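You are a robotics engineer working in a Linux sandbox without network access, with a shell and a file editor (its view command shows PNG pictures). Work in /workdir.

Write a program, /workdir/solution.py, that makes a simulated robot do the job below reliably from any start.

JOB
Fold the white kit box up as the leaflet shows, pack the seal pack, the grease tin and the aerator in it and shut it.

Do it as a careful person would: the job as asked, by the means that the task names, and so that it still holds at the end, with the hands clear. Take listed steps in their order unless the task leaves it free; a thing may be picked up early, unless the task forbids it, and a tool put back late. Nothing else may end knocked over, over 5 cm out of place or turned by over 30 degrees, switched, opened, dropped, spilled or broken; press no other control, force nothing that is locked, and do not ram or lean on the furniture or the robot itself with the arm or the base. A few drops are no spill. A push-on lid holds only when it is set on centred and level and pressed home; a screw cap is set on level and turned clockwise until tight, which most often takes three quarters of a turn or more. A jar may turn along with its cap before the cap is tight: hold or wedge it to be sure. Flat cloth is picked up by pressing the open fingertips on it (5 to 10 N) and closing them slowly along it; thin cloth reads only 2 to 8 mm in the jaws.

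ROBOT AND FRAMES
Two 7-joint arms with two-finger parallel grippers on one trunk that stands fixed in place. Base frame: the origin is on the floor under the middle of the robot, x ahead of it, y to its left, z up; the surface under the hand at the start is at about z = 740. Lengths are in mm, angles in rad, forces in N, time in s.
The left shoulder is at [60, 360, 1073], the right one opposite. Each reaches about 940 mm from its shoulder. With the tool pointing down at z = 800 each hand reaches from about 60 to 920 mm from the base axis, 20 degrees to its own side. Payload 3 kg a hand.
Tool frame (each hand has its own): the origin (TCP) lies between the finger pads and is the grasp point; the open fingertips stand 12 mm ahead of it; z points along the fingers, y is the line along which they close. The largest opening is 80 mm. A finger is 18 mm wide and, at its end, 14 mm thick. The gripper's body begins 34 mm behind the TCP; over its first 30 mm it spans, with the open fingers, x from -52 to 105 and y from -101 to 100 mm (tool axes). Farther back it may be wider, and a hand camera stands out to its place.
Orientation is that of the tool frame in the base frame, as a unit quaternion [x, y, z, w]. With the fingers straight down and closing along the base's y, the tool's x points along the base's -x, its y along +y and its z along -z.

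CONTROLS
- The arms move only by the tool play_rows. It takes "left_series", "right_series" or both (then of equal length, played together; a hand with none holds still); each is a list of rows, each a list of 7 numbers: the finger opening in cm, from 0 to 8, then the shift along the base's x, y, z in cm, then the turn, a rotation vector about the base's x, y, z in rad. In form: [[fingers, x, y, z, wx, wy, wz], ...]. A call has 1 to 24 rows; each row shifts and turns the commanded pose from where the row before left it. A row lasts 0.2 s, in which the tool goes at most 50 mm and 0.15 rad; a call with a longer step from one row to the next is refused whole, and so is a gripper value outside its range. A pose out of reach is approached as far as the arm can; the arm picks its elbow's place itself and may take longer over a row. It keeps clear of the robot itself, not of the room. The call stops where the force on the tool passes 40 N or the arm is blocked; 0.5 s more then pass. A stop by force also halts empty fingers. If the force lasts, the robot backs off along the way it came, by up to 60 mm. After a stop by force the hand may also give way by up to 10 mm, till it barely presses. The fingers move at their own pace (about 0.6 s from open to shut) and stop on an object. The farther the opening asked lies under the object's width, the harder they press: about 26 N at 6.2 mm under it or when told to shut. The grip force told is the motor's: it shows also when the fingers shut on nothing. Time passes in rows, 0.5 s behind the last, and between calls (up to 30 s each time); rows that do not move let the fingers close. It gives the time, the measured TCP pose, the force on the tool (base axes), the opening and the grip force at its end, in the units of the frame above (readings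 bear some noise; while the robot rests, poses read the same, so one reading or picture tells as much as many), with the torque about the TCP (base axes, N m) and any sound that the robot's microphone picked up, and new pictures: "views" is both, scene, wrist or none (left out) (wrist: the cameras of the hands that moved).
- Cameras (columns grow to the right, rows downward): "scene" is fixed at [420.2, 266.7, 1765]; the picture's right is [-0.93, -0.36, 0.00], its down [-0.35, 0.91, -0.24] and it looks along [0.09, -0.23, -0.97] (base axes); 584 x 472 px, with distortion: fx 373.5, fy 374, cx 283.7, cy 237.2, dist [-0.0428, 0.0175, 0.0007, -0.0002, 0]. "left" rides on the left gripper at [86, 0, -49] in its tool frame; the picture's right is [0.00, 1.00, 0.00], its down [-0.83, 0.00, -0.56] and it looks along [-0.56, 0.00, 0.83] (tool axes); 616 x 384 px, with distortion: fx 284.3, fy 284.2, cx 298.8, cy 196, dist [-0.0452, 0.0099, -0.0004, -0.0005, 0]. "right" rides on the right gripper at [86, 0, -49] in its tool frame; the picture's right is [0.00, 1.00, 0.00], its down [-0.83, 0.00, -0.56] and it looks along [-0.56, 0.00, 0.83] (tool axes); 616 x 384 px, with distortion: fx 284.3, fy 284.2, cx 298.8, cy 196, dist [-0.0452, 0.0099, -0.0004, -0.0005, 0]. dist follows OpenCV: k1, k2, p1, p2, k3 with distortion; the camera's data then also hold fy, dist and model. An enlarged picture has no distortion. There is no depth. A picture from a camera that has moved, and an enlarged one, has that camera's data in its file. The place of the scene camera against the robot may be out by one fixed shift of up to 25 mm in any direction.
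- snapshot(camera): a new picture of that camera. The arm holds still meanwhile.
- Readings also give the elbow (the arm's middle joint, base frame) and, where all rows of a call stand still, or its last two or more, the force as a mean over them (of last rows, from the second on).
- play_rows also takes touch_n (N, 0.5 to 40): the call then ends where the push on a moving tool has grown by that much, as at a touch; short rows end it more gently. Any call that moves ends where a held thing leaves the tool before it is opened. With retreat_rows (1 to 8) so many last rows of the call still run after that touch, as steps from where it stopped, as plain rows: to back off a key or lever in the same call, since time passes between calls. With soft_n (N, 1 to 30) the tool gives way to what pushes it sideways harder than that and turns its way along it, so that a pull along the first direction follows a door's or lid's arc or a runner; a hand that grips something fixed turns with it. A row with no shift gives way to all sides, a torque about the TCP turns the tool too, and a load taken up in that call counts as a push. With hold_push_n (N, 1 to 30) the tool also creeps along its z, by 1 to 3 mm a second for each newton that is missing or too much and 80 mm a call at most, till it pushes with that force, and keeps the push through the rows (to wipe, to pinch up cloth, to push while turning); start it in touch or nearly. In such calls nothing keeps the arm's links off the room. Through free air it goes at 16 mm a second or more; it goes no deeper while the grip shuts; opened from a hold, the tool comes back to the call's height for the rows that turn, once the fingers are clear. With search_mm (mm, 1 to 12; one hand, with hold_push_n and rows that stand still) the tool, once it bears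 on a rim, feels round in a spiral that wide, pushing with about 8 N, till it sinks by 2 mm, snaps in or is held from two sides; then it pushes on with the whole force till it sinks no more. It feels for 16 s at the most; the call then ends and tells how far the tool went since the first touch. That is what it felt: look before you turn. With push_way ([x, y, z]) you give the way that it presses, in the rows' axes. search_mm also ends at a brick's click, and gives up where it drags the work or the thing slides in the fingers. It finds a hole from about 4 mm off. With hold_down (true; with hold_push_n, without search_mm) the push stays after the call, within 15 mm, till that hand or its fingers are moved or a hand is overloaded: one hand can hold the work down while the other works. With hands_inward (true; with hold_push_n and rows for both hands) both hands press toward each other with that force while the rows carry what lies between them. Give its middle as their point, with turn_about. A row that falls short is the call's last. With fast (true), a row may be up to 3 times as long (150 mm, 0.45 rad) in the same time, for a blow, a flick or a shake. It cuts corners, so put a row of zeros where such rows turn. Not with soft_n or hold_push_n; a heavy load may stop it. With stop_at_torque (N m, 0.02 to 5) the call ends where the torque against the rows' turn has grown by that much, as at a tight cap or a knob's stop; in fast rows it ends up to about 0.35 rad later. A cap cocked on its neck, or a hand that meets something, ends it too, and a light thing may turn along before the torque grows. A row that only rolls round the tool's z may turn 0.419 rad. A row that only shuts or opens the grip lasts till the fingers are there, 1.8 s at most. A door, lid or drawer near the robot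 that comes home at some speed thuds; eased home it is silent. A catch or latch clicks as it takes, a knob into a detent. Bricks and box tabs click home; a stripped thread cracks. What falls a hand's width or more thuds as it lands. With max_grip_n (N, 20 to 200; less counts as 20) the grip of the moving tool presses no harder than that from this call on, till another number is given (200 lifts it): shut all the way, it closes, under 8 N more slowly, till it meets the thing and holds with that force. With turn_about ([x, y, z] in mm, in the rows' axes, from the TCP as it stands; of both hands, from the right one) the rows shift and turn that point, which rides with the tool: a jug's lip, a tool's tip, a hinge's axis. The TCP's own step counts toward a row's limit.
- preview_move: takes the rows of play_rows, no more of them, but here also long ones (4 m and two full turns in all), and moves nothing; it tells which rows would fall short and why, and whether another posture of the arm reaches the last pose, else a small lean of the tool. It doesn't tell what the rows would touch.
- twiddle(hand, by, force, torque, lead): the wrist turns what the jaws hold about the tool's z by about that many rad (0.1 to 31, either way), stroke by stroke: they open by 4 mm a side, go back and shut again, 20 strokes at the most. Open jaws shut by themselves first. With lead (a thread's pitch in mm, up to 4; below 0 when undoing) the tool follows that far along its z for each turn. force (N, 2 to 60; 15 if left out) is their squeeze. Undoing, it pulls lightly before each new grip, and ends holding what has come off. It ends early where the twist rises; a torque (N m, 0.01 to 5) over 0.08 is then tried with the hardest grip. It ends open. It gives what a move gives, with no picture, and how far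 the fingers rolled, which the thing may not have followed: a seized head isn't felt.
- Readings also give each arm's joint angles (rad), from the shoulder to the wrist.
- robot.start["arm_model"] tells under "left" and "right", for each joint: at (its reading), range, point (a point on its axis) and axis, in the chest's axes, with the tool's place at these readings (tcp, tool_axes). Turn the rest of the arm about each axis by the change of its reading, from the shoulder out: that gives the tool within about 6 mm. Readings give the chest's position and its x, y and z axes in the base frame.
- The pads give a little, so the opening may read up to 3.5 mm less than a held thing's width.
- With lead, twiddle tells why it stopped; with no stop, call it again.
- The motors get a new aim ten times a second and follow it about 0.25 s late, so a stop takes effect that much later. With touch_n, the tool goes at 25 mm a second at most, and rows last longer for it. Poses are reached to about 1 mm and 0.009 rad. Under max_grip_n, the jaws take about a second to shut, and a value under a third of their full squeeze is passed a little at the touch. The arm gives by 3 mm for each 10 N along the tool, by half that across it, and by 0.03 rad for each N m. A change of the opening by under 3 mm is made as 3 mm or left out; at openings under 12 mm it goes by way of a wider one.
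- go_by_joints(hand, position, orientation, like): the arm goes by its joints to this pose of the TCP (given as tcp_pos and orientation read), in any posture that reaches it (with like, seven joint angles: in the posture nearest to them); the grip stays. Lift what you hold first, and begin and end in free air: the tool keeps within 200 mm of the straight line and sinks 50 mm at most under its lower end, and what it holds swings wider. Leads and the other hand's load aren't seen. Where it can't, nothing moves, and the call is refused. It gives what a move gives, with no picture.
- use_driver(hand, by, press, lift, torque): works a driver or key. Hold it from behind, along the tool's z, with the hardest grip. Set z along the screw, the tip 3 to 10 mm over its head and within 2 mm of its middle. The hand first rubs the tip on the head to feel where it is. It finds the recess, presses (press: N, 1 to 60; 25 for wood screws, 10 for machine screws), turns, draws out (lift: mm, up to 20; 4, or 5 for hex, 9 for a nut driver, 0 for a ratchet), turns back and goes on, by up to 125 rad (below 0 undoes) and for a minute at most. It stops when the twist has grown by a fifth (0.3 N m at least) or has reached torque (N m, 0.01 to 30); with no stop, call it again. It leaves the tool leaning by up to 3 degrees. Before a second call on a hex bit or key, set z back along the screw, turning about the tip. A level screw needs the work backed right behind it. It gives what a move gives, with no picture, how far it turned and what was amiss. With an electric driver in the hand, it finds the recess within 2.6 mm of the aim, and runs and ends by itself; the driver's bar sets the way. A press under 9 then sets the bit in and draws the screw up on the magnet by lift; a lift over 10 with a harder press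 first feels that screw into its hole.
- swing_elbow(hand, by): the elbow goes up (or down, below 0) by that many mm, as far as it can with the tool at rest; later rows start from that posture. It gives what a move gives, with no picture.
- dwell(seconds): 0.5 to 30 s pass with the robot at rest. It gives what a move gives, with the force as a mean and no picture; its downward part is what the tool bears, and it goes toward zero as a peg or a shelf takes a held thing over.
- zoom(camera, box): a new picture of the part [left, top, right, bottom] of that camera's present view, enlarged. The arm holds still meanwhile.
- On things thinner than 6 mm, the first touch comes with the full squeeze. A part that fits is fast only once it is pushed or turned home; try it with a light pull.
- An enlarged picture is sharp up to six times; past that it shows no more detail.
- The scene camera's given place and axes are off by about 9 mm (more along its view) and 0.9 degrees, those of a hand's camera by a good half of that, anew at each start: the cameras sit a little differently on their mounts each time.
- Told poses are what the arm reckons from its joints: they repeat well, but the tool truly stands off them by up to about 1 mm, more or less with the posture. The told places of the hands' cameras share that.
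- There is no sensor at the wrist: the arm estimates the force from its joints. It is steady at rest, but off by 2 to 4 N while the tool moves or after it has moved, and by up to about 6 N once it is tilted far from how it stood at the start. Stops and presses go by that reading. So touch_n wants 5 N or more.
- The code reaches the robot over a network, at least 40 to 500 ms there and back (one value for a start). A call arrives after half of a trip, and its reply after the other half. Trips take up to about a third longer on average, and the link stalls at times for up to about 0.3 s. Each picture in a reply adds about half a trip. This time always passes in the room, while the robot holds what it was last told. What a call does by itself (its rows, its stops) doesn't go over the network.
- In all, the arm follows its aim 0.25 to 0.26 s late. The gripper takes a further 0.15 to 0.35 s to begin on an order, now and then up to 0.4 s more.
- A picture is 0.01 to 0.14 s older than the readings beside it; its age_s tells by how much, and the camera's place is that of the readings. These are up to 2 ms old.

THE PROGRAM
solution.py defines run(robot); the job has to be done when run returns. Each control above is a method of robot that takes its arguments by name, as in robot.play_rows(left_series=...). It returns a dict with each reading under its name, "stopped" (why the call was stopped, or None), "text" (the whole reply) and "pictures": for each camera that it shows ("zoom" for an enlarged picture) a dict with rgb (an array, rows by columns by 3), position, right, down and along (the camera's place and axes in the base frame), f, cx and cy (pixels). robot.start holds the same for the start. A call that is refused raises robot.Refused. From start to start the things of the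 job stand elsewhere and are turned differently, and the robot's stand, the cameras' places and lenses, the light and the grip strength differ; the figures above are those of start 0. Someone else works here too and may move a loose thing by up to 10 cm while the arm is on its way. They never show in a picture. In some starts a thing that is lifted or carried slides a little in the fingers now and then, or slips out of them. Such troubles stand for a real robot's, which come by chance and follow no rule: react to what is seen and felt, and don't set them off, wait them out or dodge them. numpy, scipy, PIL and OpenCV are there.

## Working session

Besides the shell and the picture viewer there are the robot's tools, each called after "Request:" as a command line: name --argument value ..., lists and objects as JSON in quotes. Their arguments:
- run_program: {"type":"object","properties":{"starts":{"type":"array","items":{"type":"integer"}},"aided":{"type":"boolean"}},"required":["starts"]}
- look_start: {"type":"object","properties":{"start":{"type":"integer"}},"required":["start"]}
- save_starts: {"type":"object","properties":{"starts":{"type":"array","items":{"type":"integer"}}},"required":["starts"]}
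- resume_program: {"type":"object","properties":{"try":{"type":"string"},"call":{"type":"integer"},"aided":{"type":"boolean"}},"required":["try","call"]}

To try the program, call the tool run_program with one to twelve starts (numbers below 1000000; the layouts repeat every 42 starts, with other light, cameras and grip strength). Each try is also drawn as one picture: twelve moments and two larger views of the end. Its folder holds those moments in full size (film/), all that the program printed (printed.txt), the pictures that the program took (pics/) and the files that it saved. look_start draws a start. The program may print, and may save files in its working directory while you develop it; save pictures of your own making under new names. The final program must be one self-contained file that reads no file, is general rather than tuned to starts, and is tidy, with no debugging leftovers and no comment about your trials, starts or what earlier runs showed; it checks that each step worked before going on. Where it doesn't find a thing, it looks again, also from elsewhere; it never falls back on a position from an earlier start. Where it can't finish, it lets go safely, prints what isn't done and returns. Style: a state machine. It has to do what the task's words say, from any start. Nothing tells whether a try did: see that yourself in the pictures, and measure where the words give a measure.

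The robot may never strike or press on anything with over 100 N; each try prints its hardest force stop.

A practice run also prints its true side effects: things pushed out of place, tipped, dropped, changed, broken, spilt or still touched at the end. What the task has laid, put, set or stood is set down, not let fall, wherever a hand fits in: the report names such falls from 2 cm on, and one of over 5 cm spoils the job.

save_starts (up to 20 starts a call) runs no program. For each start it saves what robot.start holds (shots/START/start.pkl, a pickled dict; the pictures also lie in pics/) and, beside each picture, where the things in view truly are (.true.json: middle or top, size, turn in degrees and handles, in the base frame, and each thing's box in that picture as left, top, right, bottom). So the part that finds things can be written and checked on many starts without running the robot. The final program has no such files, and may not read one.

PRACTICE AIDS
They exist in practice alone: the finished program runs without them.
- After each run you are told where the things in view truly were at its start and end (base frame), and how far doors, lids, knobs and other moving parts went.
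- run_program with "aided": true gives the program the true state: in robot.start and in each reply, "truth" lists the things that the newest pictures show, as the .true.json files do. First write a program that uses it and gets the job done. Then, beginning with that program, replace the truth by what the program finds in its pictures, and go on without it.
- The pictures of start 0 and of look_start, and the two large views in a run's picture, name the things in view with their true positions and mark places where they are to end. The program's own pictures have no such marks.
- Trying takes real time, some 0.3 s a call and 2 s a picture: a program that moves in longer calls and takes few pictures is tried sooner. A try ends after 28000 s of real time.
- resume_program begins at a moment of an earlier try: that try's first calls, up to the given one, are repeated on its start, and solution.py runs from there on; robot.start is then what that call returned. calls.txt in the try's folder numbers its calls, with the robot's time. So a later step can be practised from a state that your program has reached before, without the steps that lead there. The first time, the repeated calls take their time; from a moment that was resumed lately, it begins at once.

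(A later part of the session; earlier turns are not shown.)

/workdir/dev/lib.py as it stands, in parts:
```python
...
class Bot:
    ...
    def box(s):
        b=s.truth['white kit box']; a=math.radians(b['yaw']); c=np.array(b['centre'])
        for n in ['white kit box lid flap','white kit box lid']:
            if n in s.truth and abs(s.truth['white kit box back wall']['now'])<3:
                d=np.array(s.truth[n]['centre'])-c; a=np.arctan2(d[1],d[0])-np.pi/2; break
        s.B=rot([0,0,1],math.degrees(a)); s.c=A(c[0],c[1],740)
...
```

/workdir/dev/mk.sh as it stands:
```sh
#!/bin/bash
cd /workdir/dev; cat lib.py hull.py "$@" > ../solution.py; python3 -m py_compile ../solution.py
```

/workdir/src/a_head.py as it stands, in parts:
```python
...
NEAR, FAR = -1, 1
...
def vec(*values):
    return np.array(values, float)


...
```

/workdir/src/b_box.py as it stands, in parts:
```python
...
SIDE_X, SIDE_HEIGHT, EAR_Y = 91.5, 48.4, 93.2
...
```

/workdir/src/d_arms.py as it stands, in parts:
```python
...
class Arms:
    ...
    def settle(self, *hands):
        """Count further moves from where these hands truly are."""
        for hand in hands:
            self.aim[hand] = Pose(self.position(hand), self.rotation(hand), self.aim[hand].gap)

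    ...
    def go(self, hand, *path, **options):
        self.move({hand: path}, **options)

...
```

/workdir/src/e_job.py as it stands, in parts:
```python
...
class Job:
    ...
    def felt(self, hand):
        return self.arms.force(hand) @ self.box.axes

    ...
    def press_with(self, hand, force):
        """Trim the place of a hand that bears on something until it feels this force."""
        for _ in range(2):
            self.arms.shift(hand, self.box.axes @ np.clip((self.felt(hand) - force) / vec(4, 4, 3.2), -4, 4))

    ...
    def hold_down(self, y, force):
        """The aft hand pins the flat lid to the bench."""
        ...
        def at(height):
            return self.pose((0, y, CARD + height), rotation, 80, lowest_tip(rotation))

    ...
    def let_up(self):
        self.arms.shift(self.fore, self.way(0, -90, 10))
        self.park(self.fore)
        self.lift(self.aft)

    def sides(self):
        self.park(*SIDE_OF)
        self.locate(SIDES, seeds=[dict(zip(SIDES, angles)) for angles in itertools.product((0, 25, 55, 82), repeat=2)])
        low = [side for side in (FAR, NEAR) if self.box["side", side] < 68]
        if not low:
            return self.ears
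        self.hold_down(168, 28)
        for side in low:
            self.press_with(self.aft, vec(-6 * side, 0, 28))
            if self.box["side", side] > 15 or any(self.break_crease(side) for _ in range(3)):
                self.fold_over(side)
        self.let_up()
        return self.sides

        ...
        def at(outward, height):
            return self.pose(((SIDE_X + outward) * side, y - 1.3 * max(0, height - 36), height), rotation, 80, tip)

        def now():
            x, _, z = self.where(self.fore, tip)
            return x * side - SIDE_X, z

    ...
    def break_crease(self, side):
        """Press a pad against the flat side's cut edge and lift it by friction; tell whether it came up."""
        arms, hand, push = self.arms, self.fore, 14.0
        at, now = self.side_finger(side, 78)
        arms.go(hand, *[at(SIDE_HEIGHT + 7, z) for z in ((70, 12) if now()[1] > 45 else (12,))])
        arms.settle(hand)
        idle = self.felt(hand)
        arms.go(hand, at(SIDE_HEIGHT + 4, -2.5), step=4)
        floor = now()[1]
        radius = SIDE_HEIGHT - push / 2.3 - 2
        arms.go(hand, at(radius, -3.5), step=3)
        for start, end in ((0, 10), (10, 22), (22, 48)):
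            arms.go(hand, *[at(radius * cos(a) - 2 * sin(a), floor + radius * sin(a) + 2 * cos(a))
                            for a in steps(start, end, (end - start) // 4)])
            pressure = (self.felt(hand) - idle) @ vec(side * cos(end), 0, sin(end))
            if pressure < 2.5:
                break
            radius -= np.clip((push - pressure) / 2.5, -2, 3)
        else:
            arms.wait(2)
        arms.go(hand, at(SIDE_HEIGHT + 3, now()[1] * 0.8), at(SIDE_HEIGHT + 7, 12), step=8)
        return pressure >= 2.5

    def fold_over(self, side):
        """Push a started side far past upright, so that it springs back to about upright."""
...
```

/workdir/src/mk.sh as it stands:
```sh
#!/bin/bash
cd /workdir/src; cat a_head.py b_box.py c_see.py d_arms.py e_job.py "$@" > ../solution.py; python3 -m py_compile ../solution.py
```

```bash
cd /workdir; python3 - <<'EOF'
p='src/e_job.py'; s=open(p).read()
s=s.replace('''        low = [side for side in (FAR, NEAR) if self.box["side", side] < 68]
        if not low:
            return self.ears
        self.hold_down(168, 28)
        for side in low:
            self.press_with(self.aft, vec(-6 * side, 0, 28))
            if self.box["side", side] > 15 or any(self.break_crease(side) for _ in range(3)):
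                self.fold_over(side)
        self.let_up()
''','''        side = next((side for side in (FAR, NEAR) if self.box["side", side] < 68), None)
        if side is None:
            return self.ears
        self.hold_down(168, 28)
        self.press_with(self.aft, vec(-6 * side, 0, 28))
        if self.box["side", side] > 15 or self.break_crease(side):
            self.fold_over(side)
        self.let_up()
''')
s=s.replace('''        arms.go(hand, *[at(SIDE_HEIGHT + 7, z) for z in ((70, 12) if now()[1] > 45 else (12,))])
        arms.settle(hand)
        idle = self.felt(hand)
        arms.go(hand, at(SIDE_HEIGHT + 4, -2.5), step=4)
        floor = now()[1]
        radius = SIDE_HEIGHT - push / 2.3 - 2
        arms.go(hand, at(radius, -3.5), step=3)
''','''        arms.go(hand, at(SIDE_HEIGHT + 7, 70), at(SIDE_HEIGHT + 7, 12))
        arms.settle(hand)
        idle = self.felt(hand)
        arms.go(hand, at(SIDE_HEIGHT + 5, -2.5), step=4)
        floor, radius = now()[1], SIDE_HEIGHT - 3
        for _ in range(4):
            arms.go(hand, at(radius, -3.5), step=3)
            missing = push - (self.felt(hand) - idle)[0] * side
            if missing < 2:
                break
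            radius -= min(missing / 2.5, 2.5)
''')
open(p,'w').write(s)
EOF
cd src; ./mk.sh z_dev.py
```

```text
(no output)
```

Request:
run_program --starts '[12,17,22,25,27,31]' --aided true

```text
start 12: the program ran to its end; ended at 845 s after 461 calls; force stops 2, the hardest at 44 N; side effects: none; picture: runs/078_start12/film.png
truly, at the start (base frame, mm): white kit box middle [585.0, 95.0, 741.0], turned 179.0 degrees; seal pack middle [421.0, 340.0, 750.0], turned 84.0 degrees; white kit box inside top [585.0, 93.0, 743.0], turned 179.0 degrees; grease tin middle [712.0, 446.0, 750.0], turned 48.0 degrees; aerator middle [430.0, -167.0, 749.0], turned -165.0 degrees; white kit box inner wall middle [589.0, 270.0, 741.0], turned to 0.0 degrees (shut 90.0, open 0.0); white kit box wall top middle [588.0, 243.0, 741.0], turned to -0.0 degrees (shut 90.0, open 0.0); white kit box front wall middle [588.0, 216.0, 741.0], turned to -0.0 degrees (shut 90.0, open 0.0); white kit box right front ear middle [472.0, 220.0, 741.0], turned to -0.0 degrees (shut 90.0, open 0.0); white kit box left front ear middle [703.0, 215.0, 741.0], turned to -0.0 degrees (shut 90.0, open 0.0); white kit box right back ear middle [467.0, -23.0, 741.0], turned to 0.0 degrees (shut 90.0, open 0.0); white kit box right lid wing middle [474.0, -142.0, 741.0], turned to 0.0 degrees (shut 90.0, open 0.0); white kit box right side middle [469.0, 97.0, 741.0], turned to 0.0 degrees (shut 90.0, open 0.0); white kit box back wall middle [582.0, -26.0, 741.0], turned to -0.0 degrees (shut 90.0, open 0.0); white kit box lid middle [580.0, -141.0, 741.0], turned to 0.0 degrees (shut 90.0, open 0.0); white kit box left side middle [701.0, 92.0, 741.0], turned to 0.0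 degrees (shut 90.0, open 0.0)
truly, at the end (base frame, mm): white kit box inside top [542.0, 93.0, 743.0], turned -178.0 degrees; white kit box wall top middle [538.0, 188.0, 790.0], turned to 85.5 degrees (shut 90.0, open 0.0); white kit box front wall middle [538.0, 191.0, 766.0], turned to 89.4 degrees (shut 90.0, open 0.0); white kit box inner wall middle [539.0, 184.0, 766.0], turned to 94.0 degrees (shut 90.0, open 0.0); white kit box lid flap middle [539.0, 180.0, 763.0], turned to 84.6 degrees (shut 90.0, open 0.0); white kit box lid middle [543.0, 87.0, 786.0], turned to 94.6 degrees (shut 90.0, open 0.0); white kit box back wall middle [547.0, -3.0, 766.0], turned to 87.5 degrees (shut 90.0, open 0.0); white kit box left side middle [634.0, 98.0, 766.0], turned to 89.9 degrees (shut 90.0, open 0.0); white kit box left lid wing middle [630.0, 94.0, 767.0], turned to 87.8 degrees (shut 90.0, open 0.0); white kit box right lid wing middle [455.0, 86.0, 767.0], turned to 87.8 degrees (shut 90.0, open 0.0); white kit box right side middle [451.0, 91.0, 766.0], turned to 89.9 degrees (shut 90.0, open 0.0); leaflet middle [883.0, 155.0, 873.0], turned -76.0 degrees
truly, parts that move: white kit box inner wall turns from 90 (shut) to 0 (open) degrees: 0 at the start, 0 to 108.3 on the way, 94 at the end; white kit box wall top turns from 90 (shut) to 0 (open) degrees: -0 at the start, -0 to 96.9 on the way, 85.5 at the end; white kit box front wall turns from 90 (shut) to 0 (open) degrees: -0 at the start, -0 to 91.2 on the way, 89.4 at the end; white kit box right front ear turns from 90 (shut) to 0 (open) degrees: -0 at the start, -10.6 to 134.2 on the way, 89.6 at the end; white kit box left front ear turns from 90 (shut) to 0 (open) degrees: -0 at the start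, -10.4 to 134.5 on the way, 89.6 at the end; white kit box right back ear turns from 90 (shut) to 0 (open) degrees: 0 at the start, -10.9 to 135.4 on the way, 89.4 at the end; white kit box right lid wing turns from 90 (shut) to 0 (open) degrees: 0 at the start, 0 to 102.7 on the way, 87.8 at the end; white kit box right side turns from 90 (shut) to 0 (open) degrees: 0 at the start, 0 to 141.1 on the way, 89.9 at the end

start 17: the program ran to its end; ended at 647 s after 341 calls; force stops 2, the hardest at 40 N; side effects: none; picture: runs/078_start17/film.png
truly, at the start (base frame, mm): white kit box middle [654.0, 20.0, 741.0], turned -17.0 degrees; seal pack middle [480.0, 241.0, 750.0], turned -156.0 degrees; white kit box inside top [654.0, 21.0, 743.0], turned -17.0 degrees; grease tin middle [569.0, 372.0, 750.0], turned -121.0 degrees; aerator middle [608.0, -270.0, 749.0], turned 168.0 degrees; white kit box left lid wing middle [623.0, 280.0, 741.0], turned to 0.0 degrees (shut 90.0, open 0.0); white kit box lid middle [723.0, 245.0, 741.0], turned to 0.0 degrees (shut 90.0, open 0.0); white kit box left back ear middle [579.0, 168.0, 741.0], turned to 0.0 degrees (shut 90.0, open 0.0); white kit box lid flap middle [756.0, 352.0, 741.0], turned to 0.0 degrees (shut 90.0, open 0.0); white kit box inner wall middle [603.0, -148.0, 741.0], turned to 0.0 degrees (shut 90.0, open 0.0); white kit box back wall middle [689.0, 135.0, 741.0], turned to -0.0 degrees (shut 90.0, open 0.0); white kit box wall top middle [610.0, -122.0, 741.0], turned to -0.0 degrees (shut 90.0, open 0.0); white kit box left front ear middle [508.0, -64.0, 741.0], turned to -0.0 degrees (shut 90.0, open 0.0); white kit box front wall middle [619.0, -96.0, 741.0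], turned to -0.0 degrees (shut 90.0, open 0.0); white kit box right lid wing middle [825.0, 217.0, 741.0], turned to 0.0 degrees (shut 90.0, open 0.0); white kit box left side middle [543.0, 54.0, 741.0], turned to 0.0 degrees (shut 90.0, open 0.0)
truly, at the end (base frame, mm): white kit box middle [559.0, -88.0, 742.0], turned 0.0 degrees; seal pack middle [480.0, 435.0, 750.0], turned -156.0 degrees; white kit box inside top [559.0, -86.0, 743.0], turned 0.0 degrees; grease tin middle [569.0, 372.0, 750.0], turned -121.0 degrees; aerator middle [604.0, -426.0, 749.0], turned 169.0 degrees; white kit box inner wall middle [557.0, -263.0, 742.0], turned to -0.0 degrees (shut 90.0, open 0.0); white kit box lid flap middle [562.0, 260.0, 742.0], turned to 0.1 degrees (shut 90.0, open 0.0); white kit box wall top middle [557.0, -236.0, 742.0], turned to -0.0 degrees (shut 90.0, open 0.0); white kit box right front ear middle [624.0, -187.0, 769.0], turned to 79.3 degrees (shut 90.0, open 0.0); white kit box front wall middle [558.0, -208.0, 742.0], turned to 0.3 degrees (shut 90.0, open 0.0); white kit box left front ear middle [492.0, -185.0, 768.0], turned to 79.7 degrees (shut 90.0, open 0.0); white kit box lid middle [561.0, 149.0, 742.0], turned to -0.0 degrees (shut 90.0, open 0.0); white kit box right lid wing middle [666.0, 151.0, 742.0], turned to 0.1 degrees (shut 90.0, open 0.0); white kit box left lid wing middle [455.0, 153.0, 742.0], turned to 0.2 degrees (shut 90.0, open 0.0); white kit box right side middle [653.0, -88.0, 765.0], turned to 82.9 degrees (shut 90.0, open 0.0); white kit box left side middle [465.0, -87.0, 766.0], turned to 83.9 degrees (shut 90.0, open 0.0)
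truly, parts that move: white kit box left lid wing turns from 90 (shut) to 0 (open) degrees: 0 at the start, 0 to 0.2 on the way, 0.2 at the end; white kit box lid turns from 90 (shut) to 0 (open) degrees: 0 at the start, 0 to 4.8 on the way, -0 at the end; white kit box left back ear turns from 90 (shut) to 0 (open) degrees: 0 at the start, -11.3 to 135.9 on the way, 80.3 at the end; white kit box lid flap turns from 90 (shut) to 0 (open) degrees: 0 at the start, 0 to 0.1 on the way, 0.1 at the end; white kit box inner wall turns from 90 (shut) to 0 (open) degrees: 0 at the start, 0 to 0 on the way, -0 at the end; white kit box back wall turns from 90 (shut) to 0 (open) degrees: -0 at the start, -3.4 to 0.2 on the way, 0 at the end; white kit box wall top turns from 90 (shut) to 0 (open) degrees: -0 at the start, -0 to -0 on the way, -0 at the end; white kit box left front ear turns from 90 (shut) to 0 (open) degrees: -0 at the start, -11 to 134.6 on the way, 79.7 at the end

start 22: the program ran to its end; ended at 807 s after 433 calls; force stops 0; side effects: none; picture: runs/078_start22/film.png
truly, at the start (base frame, mm): white kit box middle [730.0, -17.0, 741.0], turned 1.0 degrees; seal pack middle [683.0, 434.0, 750.0], turned -172.0 degrees; white kit box inside top [729.0, -16.0, 743.0], turned 1.0 degrees; grease tin middle [866.0, 419.0, 750.0], turned -13.0 degrees; aerator middle [731.0, -414.0, 749.0], turned 75.0 degrees; white kit box left front ear middle [617.0, -142.0, 741.0], turned to -0.0 degrees (shut 90.0, open 0.0); white kit box inner wall middle [734.0, -192.0, 741.0], turned to 0.0 degrees (shut 90.0, open 0.0); white kit box wall top middle [733.0, -165.0, 741.0], turned to -0.0 degrees (shut 90.0, open 0.0); white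 kit box left lid wing middle [618.0, 220.0, 741.0], turned to 0.0 degrees (shut 90.0, open 0.0); white kit box front wall middle [732.0, -138.0, 741.0], turned to -0.0 degrees (shut 90.0, open 0.0); white kit box left back ear middle [611.0, 100.0, 741.0], turned to 0.0 degrees (shut 90.0, open 0.0); white kit box left side middle [614.0, -20.0, 741.0], turned to 0.0 degrees (shut 90.0, open 0.0); white kit box lid flap middle [722.0, 330.0, 741.0], turned to 0.0 degrees (shut 90.0, open 0.0); white kit box right front ear middle [848.0, -137.0, 741.0], turned to -0.0 degrees (shut 90.0, open 0.0); white kit box lid middle [724.0, 219.0, 741.0], turned to 0.0 degrees (shut 90.0, open 0.0); white kit box back wall middle [727.0, 103.0, 741.0], turned to -0.0 degrees (shut 90.0, open 0.0)
truly, at the end (base frame, mm): white kit box inside top [620.0, -95.0, 743.0], turned -3.0 degrees; white kit box wall top middle [615.0, -190.0, 790.0], turned to 84.6 degrees (shut 90.0, open 0.0); white kit box front wall middle [615.0, -193.0, 766.0], turned to 89.4 degrees (shut 90.0, open 0.0); white kit box lid flap middle [615.0, -181.0, 768.0], turned to 86.9 degrees (shut 90.0, open 0.0); white kit box inner wall middle [615.0, -186.0, 767.0], turned to 94.5 degrees (shut 90.0, open 0.0); white kit box lid middle [621.0, -89.0, 788.0], turned to 92.9 degrees (shut 90.0, open 0.0); white kit box right lid wing middle [708.0, -97.0, 770.0], turned to 87.7 degrees (shut 90.0, open 0.0); white kit box right side middle [712.0, -101.0, 766.0], turned to 89.3 degrees (shut 90.0, open 0.0); white kit box back wall middle [626.0, 1.0, 766.0], turned to 87.8 degrees (shut 90.0, open 0.0); white kit box left lid wing middle [533.0, -88.0, 770.0], turned to 87.8 degrees (shut 90.0, open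 0.0); white kit box left side middle [529.0, -91.0, 766.0], turned to 89.9 degrees (shut 90.0, open 0.0); leaflet middle [1023.0, 25.0, 873.0], turned -93.0 degrees
truly, parts that move: white kit box left front ear turns from 90 (shut) to 0 (open) degrees: -0 at the start, -9.3 to 134.8 on the way, 89.6 at the end; white kit box inner wall turns from 90 (shut) to 0 (open) degrees: 0 at the start, 0 to 109.5 on the way, 94.5 at the end; white kit box wall top turns from 90 (shut) to 0 (open) degrees: -0 at the start, -0 to 97.4 on the way, 84.6 at the end; white kit box left lid wing turns from 90 (shut) to 0 (open) degrees: 0 at the start, 0 to 104.6 on the way, 87.8 at the end; white kit box front wall turns from 90 (shut) to 0 (open) degrees: -0 at the start, -0 to 91.3 on the way, 89.4 at the end; white kit box left back ear turns from 90 (shut) to 0 (open) degrees: 0 at the start, -9.6 to 134.9 on the way, 89.4 at the end; white kit box left side turns from 90 (shut) to 0 (open) degrees: 0 at the start, -0.2 to 140.5 on the way, 89.9 at the end; white kit box lid flap turns from 90 (shut) to 0 (open) degrees: 0 at the start, -14.3 to 106.3 on the way, 86.9 at the end

start 25: the program ran to its end; ended at 813 s after 407 calls; force stops 0; side effects: none; picture: runs/078_start25/film.png
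truly, at the start (base frame, mm): white kit box middle [597.0, 86.0, 741.0], turned -180.0 degrees; seal pack middle [417.0, 246.0, 750.0], turned -106.0 degrees; white kit box inside top [597.0, 85.0, 743.0], turned -180.0 degrees; grease tin middle [734.0, 342.0, 750.0], turned 153.0 degrees; aerator middle [498.0, -433.0, 749.0], turned 150.0 degrees; white kit box right lid wing middle [493.0, -154.0, 741.0], turned to 0.0 degrees (shut 90.0, open 0.0); white kit box lid middle [599.0, -150.0, 741.0], turned to 0.0 degrees (shut 90.0, open 0.0); white kit box lid flap middle [599.0, -261.0, 741.0], turned to 0.0 degrees (shut 90.0, open 0.0); white kit box right back ear middle [482.0, -35.0, 741.0], turned to 0.0 degrees (shut 90.0, open 0.0); white kit box back wall middle [598.0, -35.0, 741.0], turned to -0.0 degrees (shut 90.0, open 0.0); white kit box inner wall middle [595.0, 261.0, 741.0], turned to 0.0 degrees (shut 90.0, open 0.0); white kit box wall top middle [596.0, 234.0, 741.0], turned to -0.0 degrees (shut 90.0, open 0.0); white kit box front wall middle [596.0, 207.0, 741.0], turned to -0.0 degrees (shut 90.0, open 0.0); white kit box right front ear middle [480.0, 208.0, 741.0], turned to -0.0 degrees (shut 90.0, open 0.0); white kit box left lid wing middle [704.0, -152.0, 741.0], turned to 0.0 degrees (shut 90.0, open 0.0); white kit box left front ear middle [711.0, 210.0, 741.0], turned to -0.0 degrees (shut 90.0, open 0.0)
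truly, at the end (base frame, mm): white kit box inside top [559.0, 91.0, 743.0], turned -179.0 degrees; white kit box wall top middle [558.0, 187.0, 790.0], turned to 84.9 degrees (shut 90.0, open 0.0); white kit box front wall middle [558.0, 190.0, 766.0], turned to 89.4 degrees (shut 90.0, open 0.0); white kit box lid flap middle [558.0, 178.0, 768.0], turned to 86.5 degrees (shut 90.0, open 0.0); white kit box inner wall middle [558.0, 183.0, 766.0], turned to 94.2 degrees (shut 90.0, open 0.0); white kit box lid middle [559.0, 86.0, 788.0], turned to 93.2 degrees (shut 90.0, open 0.0); white kit box left lid wing middle [647.0, 90.0, 770.0], turned to 87.8 degrees (shut 90.0, open 0.0); white kit box left side middle [651.0, 95.0, 766.0], turned to 89.9 degrees (shut 90.0, open 0.0); white kit box back wall middle [561.0, -5.0, 766.0], turned to 87.4 degrees (shut 90.0, open 0.0); white kit box right lid wing middle [472.0, 88.0, 770.0], turned to 87.8 degrees (shut 90.0, open 0.0); white kit box right side middle [468.0, 92.0, 766.0], turned to 89.9 degrees (shut 90.0, open 0.0); leaflet middle [924.0, -75.0, 873.0], turned -89.0 degrees
truly, parts that move: white kit box right lid wing turns from 90 (shut) to 0 (open) degrees: 0 at the start, -0.2 to 103.1 on the way, 87.8 at the end; white kit box lid turns from 90 (shut) to 0 (open) degrees: 0 at the start, -1.6 to 93.2 on the way, 93.2 at the end; white kit box lid flap turns from 90 (shut) to 0 (open) degrees: 0 at the start, -11.8 to 107 on the way, 86.5 at the end; white kit box right back ear turns from 90 (shut) to 0 (open) degrees: 0 at the start, -13.3 to 134.8 on the way, 89.4 at the end; white kit box back wall turns from 90 (shut) to 0 (open) degrees: -0 at the start, -2.8 to 87.4 on the way, 87.4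 at the end; white kit box inner wall turns from 90 (shut) to 0 (open) degrees: 0 at the start, 0 to 109.1 on the way, 94.2 at the end; white kit box wall top turns from 90 (shut) to 0 (open) degrees: -0 at the start, -0 to 96.9 on the way, 84.9 at the end; white kit box front wall turns from 90 (shut) to 0 (open) degrees: -0 at the start, -0 to 91.3 on the way, 89.4 at the end

start 27: the program ran to its end; ended at 783 s after 389 calls; force stops 0; side effects: none; picture: runs/078_start27/film.png
truly, at the start (base frame, mm): white kit box middle [643.0, 89.0, 741.0], turned -171.0 degrees; seal pack middle [629.0, 480.0, 750.0], turned 107.0 degrees; white kit box inside top [643.0, 87.0, 743.0], turned -171.0 degrees; grease tin middle [866.0, 223.0, 750.0], turned 174.0 degrees; aerator middle [651.0, -441.0, 749.0], turned -177.0 degrees; white kit box inner wall middle [614.0, 262.0, 741.0], turned to 0.0 degrees (shut 90.0, open 0.0); white kit box wall top middle [619.0, 235.0, 741.0], turned to -0.0 degrees (shut 90.0, open 0.0); white kit box right lid wing middle [578.0, -165.0, 741.0], turned to 0.0 degrees (shut 90.0, open 0.0); white kit box front wall middle [623.0, 208.0, 741.0], turned to -0.0 degrees (shut 90.0, open 0.0); white kit box right front ear middle [509.0, 191.0, 741.0], turned to -0.0 degrees (shut 90.0, open 0.0); white kit box right back ear middle [549.0, -49.0, 741.0], turned to 0.0 degrees (shut 90.0, open 0.0); white kit box lid middle [682.0, -144.0, 741.0], turned to 0.0 degrees (shut 90.0, open 0.0); white kit box left front ear middle [737.0, 228.0, 741.0], turned to -0.0 degrees (shut 90.0, open 0.0); white kit box lid flap middle [700.0, -254.0, 741.0], turned to 0.0 degrees (shut 90.0, open 0.0); white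 kit box back wall middle [663.0, -30.0, 741.0], turned to -0.0 degrees (shut 90.0, open 0.0); white kit box right side middle [529.0, 70.0, 741.0], turned to 0.0 degrees (shut 90.0, open 0.0)
truly, at the end (base frame, mm): white kit box inside top [593.0, 97.0, 743.0], turned -176.0 degrees; white kit box wall top middle [586.0, 192.0, 790.0], turned to 84.8 degrees (shut 90.0, open 0.0); white kit box front wall middle [586.0, 196.0, 766.0], turned to 89.4 degrees (shut 90.0, open 0.0); white kit box inner wall middle [587.0, 189.0, 766.0], turned to 94.8 degrees (shut 90.0, open 0.0); white kit box lid flap middle [587.0, 184.0, 763.0], turned to 84.5 degrees (shut 90.0, open 0.0); white kit box lid middle [594.0, 92.0, 786.0], turned to 94.6 degrees (shut 90.0, open 0.0); white kit box back wall middle [600.0, 2.0, 766.0], turned to 87.5 degrees (shut 90.0, open 0.0); white kit box left side middle [685.0, 106.0, 766.0], turned to 89.8 degrees (shut 90.0, open 0.0); white kit box left lid wing middle [681.0, 101.0, 767.0], turned to 87.8 degrees (shut 90.0, open 0.0); white kit box right lid wing middle [506.0, 88.0, 767.0], turned to 87.8 degrees (shut 90.0, open 0.0); white kit box right side middle [502.0, 92.0, 766.0], turned to 89.9 degrees (shut 90.0, open 0.0); leaflet middle [1008.0, -64.0, 873.0], turned -108.0 degrees
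truly, parts that move: white kit box inner wall turns from 90 (shut) to 0 (open) degrees: 0 at the start, 0 to 108.1 on the way, 94.8 at the end; white kit box wall top turns from 90 (shut) to 0 (open) degrees: -0 at the start, -0 to 97.3 on the way, 84.8 at the end; white kit box right lid wing turns from 90 (shut) to 0 (open) degrees: 0 at the start, -0.4 to 102.8 on the way, 87.8 at the end; white kit box front wall turns from 90 (shut) to 0 (open) degrees: -0 at the start, -0 to 91.3 on the way, 89.4 at the end; white kit box right front ear turns from 90 (shut) to 0 (open) degrees: -0 at the start, -10.7 to 135.4 on the way, 89.6 at the end; white kit box right back ear turns from 90 (shut) to 0 (open) degrees: 0 at the start, -11 to 134.9 on the way, 89.4 at the end; white kit box lid turns from 90 (shut) to 0 (open) degrees: 0 at the start, -1.6 to 94.7 on the way, 94.6 at the end; white kit box left front ear turns from 90 (shut) to 0 (open) degrees: -0 at the start, -7 to 134.8 on the way, 89.6 at the end

start 31: the program ran to its end; ended at 713 s after 495 calls; force stops 1, the hardest at 138 N; side effects: none; picture: runs/078_start31/film.png
truly, at the start (base frame, mm): white kit box middle [724.0, 116.0, 741.0], turned 175.0 degrees; seal pack middle [753.0, 425.0, 750.0], turned 172.0 degrees; white kit box inside top [723.0, 114.0, 743.0], turned 175.0 degrees; grease tin middle [630.0, 357.0, 750.0], turned 29.0 degrees; aerator middle [703.0, -307.0, 749.0], turned 177.0 degrees; white kit box right front ear middle [619.0, 248.0, 741.0], turned to -0.0 degrees (shut 90.0, open 0.0); white kit box right lid wing middle [597.0, -113.0, 741.0], turned to 0.0 degrees (shut 90.0, open 0.0); white kit box lid middle [702.0, -120.0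, 741.0], turned to 0.0 degrees (shut 90.0, open 0.0); white kit box lid flap middle [693.0, -230.0, 741.0], turned to 0.0 degrees (shut 90.0, open 0.0); white kit box right back ear middle [598.0, 6.0, 741.0], turned to 0.0 degrees (shut 90.0, open 0.0); white kit box right side middle [608.0, 126.0, 741.0], turned to 0.0 degrees (shut 90.0, open 0.0); white kit box inner wall middle [739.0, 290.0, 741.0], turned to 0.0 degrees (shut 90.0, open 0.0); white kit box wall top middle [737.0, 263.0, 741.0], turned to -0.0 degrees (shut 90.0, open 0.0); white kit box front wall middle [734.0, 236.0, 741.0], turned to -0.0 degrees (shut 90.0, open 0.0); white kit box back wall middle [713.0, -5.0, 741.0], turned to -0.0 degrees (shut 90.0, open 0.0); white kit box left lid wing middle [808.0, -132.0, 741.0], turned to 0.0 degrees (shut 90.0, open 0.0)
truly, at the end (base frame, mm): white kit box middle [573.0, 85.0, 742.0], turned -170.0 degrees; seal pack middle [754.0, 461.0, 750.0], turned 172.0 degrees; white kit box inside top [574.0, 83.0, 743.0], turned -170.0 degrees; grease tin middle [629.0, 437.0, 750.0], turned 29.0 degrees; aerator middle [702.0, -349.0, 749.0], turned 179.0 degrees; white kit box wall top middle [552.0, 209.0, 783.0], turned to 42.3 degrees (shut 90.0, open 0.0); white kit box inner wall middle [556.0, 186.0, 793.0], turned to 69.7 degrees (shut 90.0, open 0.0); white kit box lid flap middle [634.0, -257.0, 742.0], turned to 0.4 degrees (shut 90.0, open 0.0); white kit box left front ear middle [621.0, 192.0, 769.0], turned to 82.5 degrees (shut 90.0, open 0.0); white kit box front wall middle [554.0, 195.0, 761.0], turned to 51.9 degrees (shut 90.0, open 0.0); white kit box right front ear middle [492.0, 169.0, 769.0], turned to 82.2 degrees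 (shut 90.0, open 0.0); white kit box right lid wing middle [511.0, -170.0, 742.0], turned to 0.6 degrees (shut 90.0, open 0.0); white kit box lid middle [615.0, -148.0, 741.0], turned to 0.0 degrees (shut 90.0, open 0.0); white kit box left side middle [666.0, 101.0, 766.0], turned to 83.8 degrees (shut 90.0, open 0.0); white kit box left lid wing middle [719.0, -133.0, 742.0], turned to 1.2 degrees (shut 90.0, open 0.0); white kit box right side middle [481.0, 68.0, 766.0], turned to 83.3 degrees (shut 90.0, open 0.0)
truly, parts that move: white kit box right front ear turns from 90 (shut) to 0 (open) degrees: -0 at the start, -10 to 134.5 on the way, 82.2 at the end; white kit box right lid wing turns from 90 (shut) to 0 (open) degrees: 0 at the start, 0 to 0.6 on the way, 0.6 at the end; white kit box lid turns from 90 (shut) to 0 (open) degrees: 0 at the start, 0 to 5 on the way, 0 at the end; white kit box lid flap turns from 90 (shut) to 0 (open) degrees: 0 at the start, 0 to 0.5 on the way, 0.4 at the end; white kit box right back ear turns from 90 (shut) to 0 (open) degrees: 0 at the start, -10.3 to 135.5 on the way, 79.6 at the end; white kit box right side turns from 90 (shut) to 0 (open) degrees: 0 at the start, -0.3 to 140.8 on the way, 83.3 at the end; white kit box inner wall turns from 90 (shut) to 0 (open) degrees: 0 at the start, 0 to 118.1 on the way, 69.7 at the end; white kit box wall top turns from 90 (shut) to 0 (open) degrees: -0 at the start, -0 to 78.5 on the way, 42.3 at the end
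```

```bash
cd /workdir; python3 lg.py 78 -b -c 6 | cut -c1-230 | grep -v SURVEY
```

```text
== 078_start12
126 press_with<hold_down:762 F[0 -1 0]g79.6 A[-3 0 26]
127 press_with<sides:762 F[0 -1 -1]g79.6 A[2 -2 26]
128 press_with<sides:762 F[0 -1 -1]g79.6 A[6 -2 28]
129 break_crease<sides:964 F[1 0 2]g79.6 A[5 -1 29]
130 break_crease<sides:967 F[-1 -1 6]g79.6 A[4 -2 28]
131 break_crease<sides:970 F[1 0 0]g79.6 A[0 0 2] STOP stopped in row 3 (left hand): the force on the tool passed its limit at 40 N (the readings are from after the stop); the commanded pose is now the mea
## sides: stopped in row 3 (left hand): the force on the tool passed its limit at 40 N (the readings are from after the stop); the commanded pose is now the measured one
148 press_with<hold_down:762 F[0 0 1]g79.6 A[-1 1 28]
149 press_with<sides:762 F[0 0 1]g79.6 A[3 -2 26]
150 press_with<sides:762 F[0 0 1]g79.6 A[4 -1 28]
151 break_crease<sides:964 F[0 -1 1]g79.6 A[4 -2 28]
152 break_crease<sides:967 F[-2 -4 7] A[4 -1 28]
153 break_crease<sides:970 F[1 0 1]g79.6 A[1 2 1] STOP stopped in row 3 (left hand): the force on the tool passed its limit at 44 N (the readings are from after the stop); the commanded pose is now the mea
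## sides: stopped in row 3 (left hand): the force on the tool passed its limit at 44 N (the readings are from after the stop); the commanded pose is now the measured one
257 pinch<lock_inner_wall:1127 F[-1 2 2]g29.2 A[2 -1 0]g2.8 box@542,83,742/179/0 iw=59 STOP stopped in row 2 (left hand): the held thing left the tool; the commanded pose is now the measured one
## The box is folded, packed and shut.
== 078_start17
136 press_with<hold_down:762 F[-1 0 -1]g79.6 A[-4 0 27]g79.6
137 press_with<sides:762 F[0 0 -1]g79.6 A[2 -1 25]g79.6
138 press_with<sides:762 F[0 0 0]g79.6 A[5 -3 26]g79.6
139 break_crease<sides:964 F[-2 -1 -1]g79.6 A[5 -3 26]g79.6
140 break_crease<sides:967 F[-3 -3 8]g79.9 A[6 -3 26]g79.6
141 break_crease<sides:970 F[-3 -2 -1]g79.6 A[0 1 1]g79.6 STOP stopped in row 3 (right hand): the force on the tool passed its limit at 40 N (the readings are from after the stop); the commanded pose is now the me
## sides: stopped in row 3 (right hand): the force on the tool passed its limit at 40 N (the readings are from after the stop); the commanded pose is now the measured one
158 press_with<hold_down:762 F[-2 -1 -1]g79.6 A[-2 0 28]g79.9
159 press_with<sides:762 F[-2 -1 -1]g79.6 A[2 1 26]g79.9
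160 press_with<sides:762 F[-2 -1 -1]g79.6 A[4 -1 25]g79.9
161 break_crease<sides:964 F[-2 -3 -1]g79.6 A[6 -1 25]g79.6
162 break_crease<sides:967 F[-2 -3 9]g79.6 A[5 0 26]g79.6
163 break_crease<sides:970 F[-2 -1 1]g79.6 A[1 -1 1]g79.6 STOP stopped in row 3 (right hand): the force on the tool passed its limit at 40 N (the readings are from after the stop); the commanded pose is now the me
## sides: stopped in row 3 (right hand): the force on the tool passed its limit at 40 N (the readings are from after the stop); the commanded pose is now the measured one
268 pinch<lock_inner_wall:1127 F[-1 0 -1]g18.0 A[0 0 6]g3.1
269 pinch<lock_inner_wall:1128 F[-1 0 -1]g18.0 A[-1 0 6]g3.1
270 pinch<lock_inner_wall:1127 F[0 0 -2]g13.9 A[0 1 4]g3.1 lfe=82
271 pinch<lock_inner_wall:1128 F[-1 0 -1]g13.9 A[0 0 4]g3.1
272 pinch<lock_inner_wall:1127 F[0 2 -1]g3.4 A[0 0 4]g3.1 lfe=88
273 pinch<lock_inner_wall:1128 F[0 1 -1]g3.4 A[0 0 4]g3.1
## front_wall: the front wall is not between the fingers
299 pinch<lock_inner_wall:1127 F[-1 -1 -2]g18.0 A[0 0 5]g3.1
300 pinch<lock_inner_wall:1128 F[-1 -1 -2]g17.7 A[0 -1 5]g3.1
301 pinch<lock_inner_wall:1127 F[-2 -1 -1]g13.9 A[0 -1 5]g3.1 lfe=83
302 pinch<lock_inner_wall:1128 F[-2 -1 -1]g13.9 A[0 -1 6]g3.1
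303 pinch<lock_inner_wall:1127 F[-2 2 -2]g3.4 A[0 -1 5]g3.1 lfe=88 bw=0
304 pinch<lock_inner_wall:1128 F[-2 2 -2]g3.4 A[0 -1 5]g3.1
## front_wall: the front wall is not between the fingers
329 pinch<lock_inner_wall:1127 F[-1 0 -1]g17.7 A[1 -2 4]g3.1 lfe=82
330 pinch<lock_inner_wall:1128 F[-1 1 -1]g18.0 A[0 0 4]g3.1
331 pinch<lock_inner_wall:1127 F[-1 0 -1]g13.9 A[0 -1 4]g3.1 lfe=83
332 pinch<lock_inner_wall:1128 F[-1 0 -1]g13.9 A[0 -1 5]g3.1
333 pinch<lock_inner_wall:1127 F[-1 2 -1]g3.4 A[0 -1 5]g3.1 lfe=88
334 pinch<lock_inner_wall:1128 F[0 2 -1]g3.4 A[0 -1 5]g3.1
## front_wall: the front wall is not between the fingers
## Not done: front_wall, back_wall, wings, flap, pack, shut, tuck_wings, tuck_flap
== 078_start27
## The box is folded, packed and shut.
== 078_start31
132 break_crease<sides:984 F[2 1 0]g79.5 A[-5 0 30] ls=28
133 fold_over<sides:992 F[3 2 -1]g79.5 A[-5 -1 30]
134 fold_over<sides:994 F[1 2 1]g79.5 A[-5 1 30]
135 fold_over<sides:996 F[12 3 9] A[-5 0 30] lfe=-3 ls=138 lbe=-3
136 fold_over<sides:999 F[11 4 6] A[-5 0 30] lfe=-12 ls=142 lbe=-12
137 fold_over<sides:1000 F[1 1 0]g79.5 A[-1 1 4] box@575,91,742/-168/0 lfe=-1 ls=92 lbe=3 STOP stopped in row 4 (right hand): the force on the tool passed its limit at 138 N (the readings are from after the stop); the commanded po
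## sides: stopped in row 4 (right hand): the force on the tool passed its limit at 138 N (the readings are from after the stop); the commanded pose is now the measured one
249 pinch<lock_inner_wall:1127 F[0 5 1]g18.3 A[0 -1 0]g2.9 wt=74 iw=95 STOP stopped in row 1 (left hand): the held thing left the tool; the commanded pose is now the measured one
306 pinch<lock_inner_wall:1128 F[-1 8 4]g10.4 A[1 -5 2]g2.9
307 lock_inner_wall<<genexpr>:1138 F[-1 5 2]g29.9 A[1 -1 1]g2.9 fw=89 wt=63 iw=100 !left hand out of reach, approached as far as the arm can: row 1 (row 1: the arm can't take that pose from this posture; short by 0.0 mm and 0.052 
308 lock_inner_wall<<genexpr>:1138 F[1 6 2]g29.9 A[0 -3 2]g2.9 wt=68 iw=108
309 lock_inner_wall<<genexpr>:1139 F[-11 -2 32]g29.6 A[2 -2 -1]g2.9 wt=73 iw=100
310 lock_inner_wall<<genexpr>:1140 F[-11 -2 32]g29.6 A[2 -2 -2]g2.9
311 lock_inner_wall<<genexpr>:1142 F[-1 4 -2]g29.9 A[2 -3 2]g2.9 wt=70 iw=102
## front_wall: the front wall's tabs did not click home
395 pinch<lock_inner_wall:1127 F[-1 5 4]g10.4 A[1 -4 2]g2.9
396 pinch<lock_inner_wall:1128 F[-1 7 3]g10.4 A[1 -4 2]g2.9
397 lock_inner_wall<<genexpr>:1138 F[-2 4 1]g29.9 A[0 -3 2]g2.9 wt=61 iw=103
398 lock_inner_wall<<genexpr>:1139 F[-8 2 24]g29.9 A[2 -1 0]g2.9 wt=75 iw=92
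399 lock_inner_wall<<genexpr>:1140 F[-7 2 23]g29.9 A[1 0 0]g2.9
400 lock_inner_wall<<genexpr>:1142 F[-2 5 -2]g29.9 A[1 -2 2]g2.9 wt=65 iw=98
## front_wall: the front wall's tabs did not click home
483 pinch<lock_inner_wall:1127 F[-2 7 4]g10.4 A[0 -3 2]g2.9
484 pinch<lock_inner_wall:1128 F[-2 7 4]g10.4 A[0 -3 2]g2.9
485 lock_inner_wall<<genexpr>:1138 F[-3 4 0]g29.9 A[1 -2 2]g2.9 wt=61 iw=104
486 lock_inner_wall<<genexpr>:1139 F[-10 0 24]g29.9 A[1 -2 0]g2.9 wt=75 iw=93
487 lock_inner_wall<<genexpr>:1140 F[-10 1 23]g29.9 A[1 -1 0]g2.9
488 lock_inner_wall<<genexpr>:1142 F[-2 4 -1]g30.2 A[1 -2 2]g2.9 wt=65 iw=100
## front_wall: the front wall's tabs did not click home
## Not done: front_wall, back_wall, wings, flap, pack, shut, tuck_wings, tuck_flap
== 078_start22
190 pinch<lock_inner_wall:1127 F[0 1 -1]g28.9 A[2 1 1]g2.7 box@620,-85,742/1/0 iw=56 STOP stopped in row 2 (right hand): the held thing left the tool; the commanded pose is now the measured one
192 pinch<lock_inner_wall:1127 F[-2 3 1]g28.6 A[3 -1 -2]g2.7 STOP stopped in row 1 (right hand): the held thing left the tool; the commanded pose is now the measured one
347 pick<pack:1326 F[0 1 0]g79.9 A[1 -1 -1]g79.9
= SIGHT aerator 0.8 [729.1 -415.9] err [-1.9 -1.9] None
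349 pick<pack:1339 F[0 0 0]g48.1 A[1 -1 -1]g79.9
350 pick<pack:1340 F[0 1 1]g48.1 A[1 -1 -1]g79.9
351 pick<pack:1342 F[0 1 1]g23.2 A[1 -1 -1]g79.9
352 carry<pack:1355 F[0 0 -1]g13.8 A[0 -1 -1]g79.9 aerator@768,-365,750/85/180 STOP stopped in row 9 (right hand): the held thing left the tool; the commanded pose is now the measured one
## pack: stopped in row 9 (right hand): the held thing left the tool; the commanded pose is now the measured one
361 look_over<pack:781 F[0 0 0]g79.4 A[2 0 2]g79.9
= LOCATE x=621.6 y=-84.3 yaw=1.1 side+=90.0 side-=90.0 back=26.3 lid=17.3 wing+=61.4 wing-=59.5 flap=74.3 sup 257 0.59 err [-0.5 2.3] -0.1
364 park<pack:747 F[0 2 1]g79.4 A[2 0 0]g79.9
365 pick<pack:1323 F[-2 2 0]g79.4 A[2 0 0]g79.9
366 pick<pack:1326 F[0 1 0]g79.4 A[2 0 0]g79.9
= SIGHT aerator 94.5 [764.2 -365.1] err [-3.8 -0.1] None
## pack: the aerator has been moved
## The box is folded, packed and shut.
== 078_start25
188 pinch<lock_inner_wall:1127 F[-3 3 3]g29.1 A[1 0 0]g2.8 iw=53 STOP stopped in row 1 (left hand): the held thing left the tool; the commanded pose is now the measured one
190 pinch<lock_inner_wall:1127 F[-3 5 0]g28.6 A[0 0 3]g2.8 box@560,85,741/179/0 iw=60 fw=89 STOP stopped in row 2 (left hand): the held thing left the tool; the commanded pose is now the measured one
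= SIGHT aerator 2.9 [496.7 -434.3] err [-1.3 -1.3] None
322 pick<pack:1326 F[-3 0 0]g80.1 A[0 -1 1]g80.1
= SIGHT aerator 0.2 [496.7 -434.1] err [-1.3 -1.1] None
324 pick<pack:1326 F[-2 0 -1]g80.1 A[-1 0 0]g80.1 aerator@508,-458,749/150/0
325 sight<pick:1299 F[-2 0 -1]g80.1 A[-1 0 0]g80.1 aerator@520,-488,749/149/0
= SIGHT aerator 57.3 [516.9 -487.7] err [-3.1 0.3] None
## pack: the aerator has been moved
333 look_over<pack:781 F[-2 0 0]g80.1 A[0 0 0]g80.1
= LOCATE x=559.8 y=83.4 yaw=177.8 side+=90.0 side-=90.0 back=27.8 lid=21.5 wing+=60.1 wing-=58.7 flap=70.6 sup 293 0.68 err [-0.8 1.4] 0.2
336 park<pack:747 F[-2 1 -2]g80.1 A[0 -2 0]g80.1
337 pick<pack:1323 F[-2 1 -3]g80.1 A[-2 0 -1]g80.1
338 pick<pack:1326 F[-1 1 -3]g80.1 A[0 -1 0]g80.1
= SIGHT aerator 42.5 [532.7 -527.2] err [-2.3 -1.2] None
## pack: the aerator has been moved
## The box is folded, packed and shut.
```

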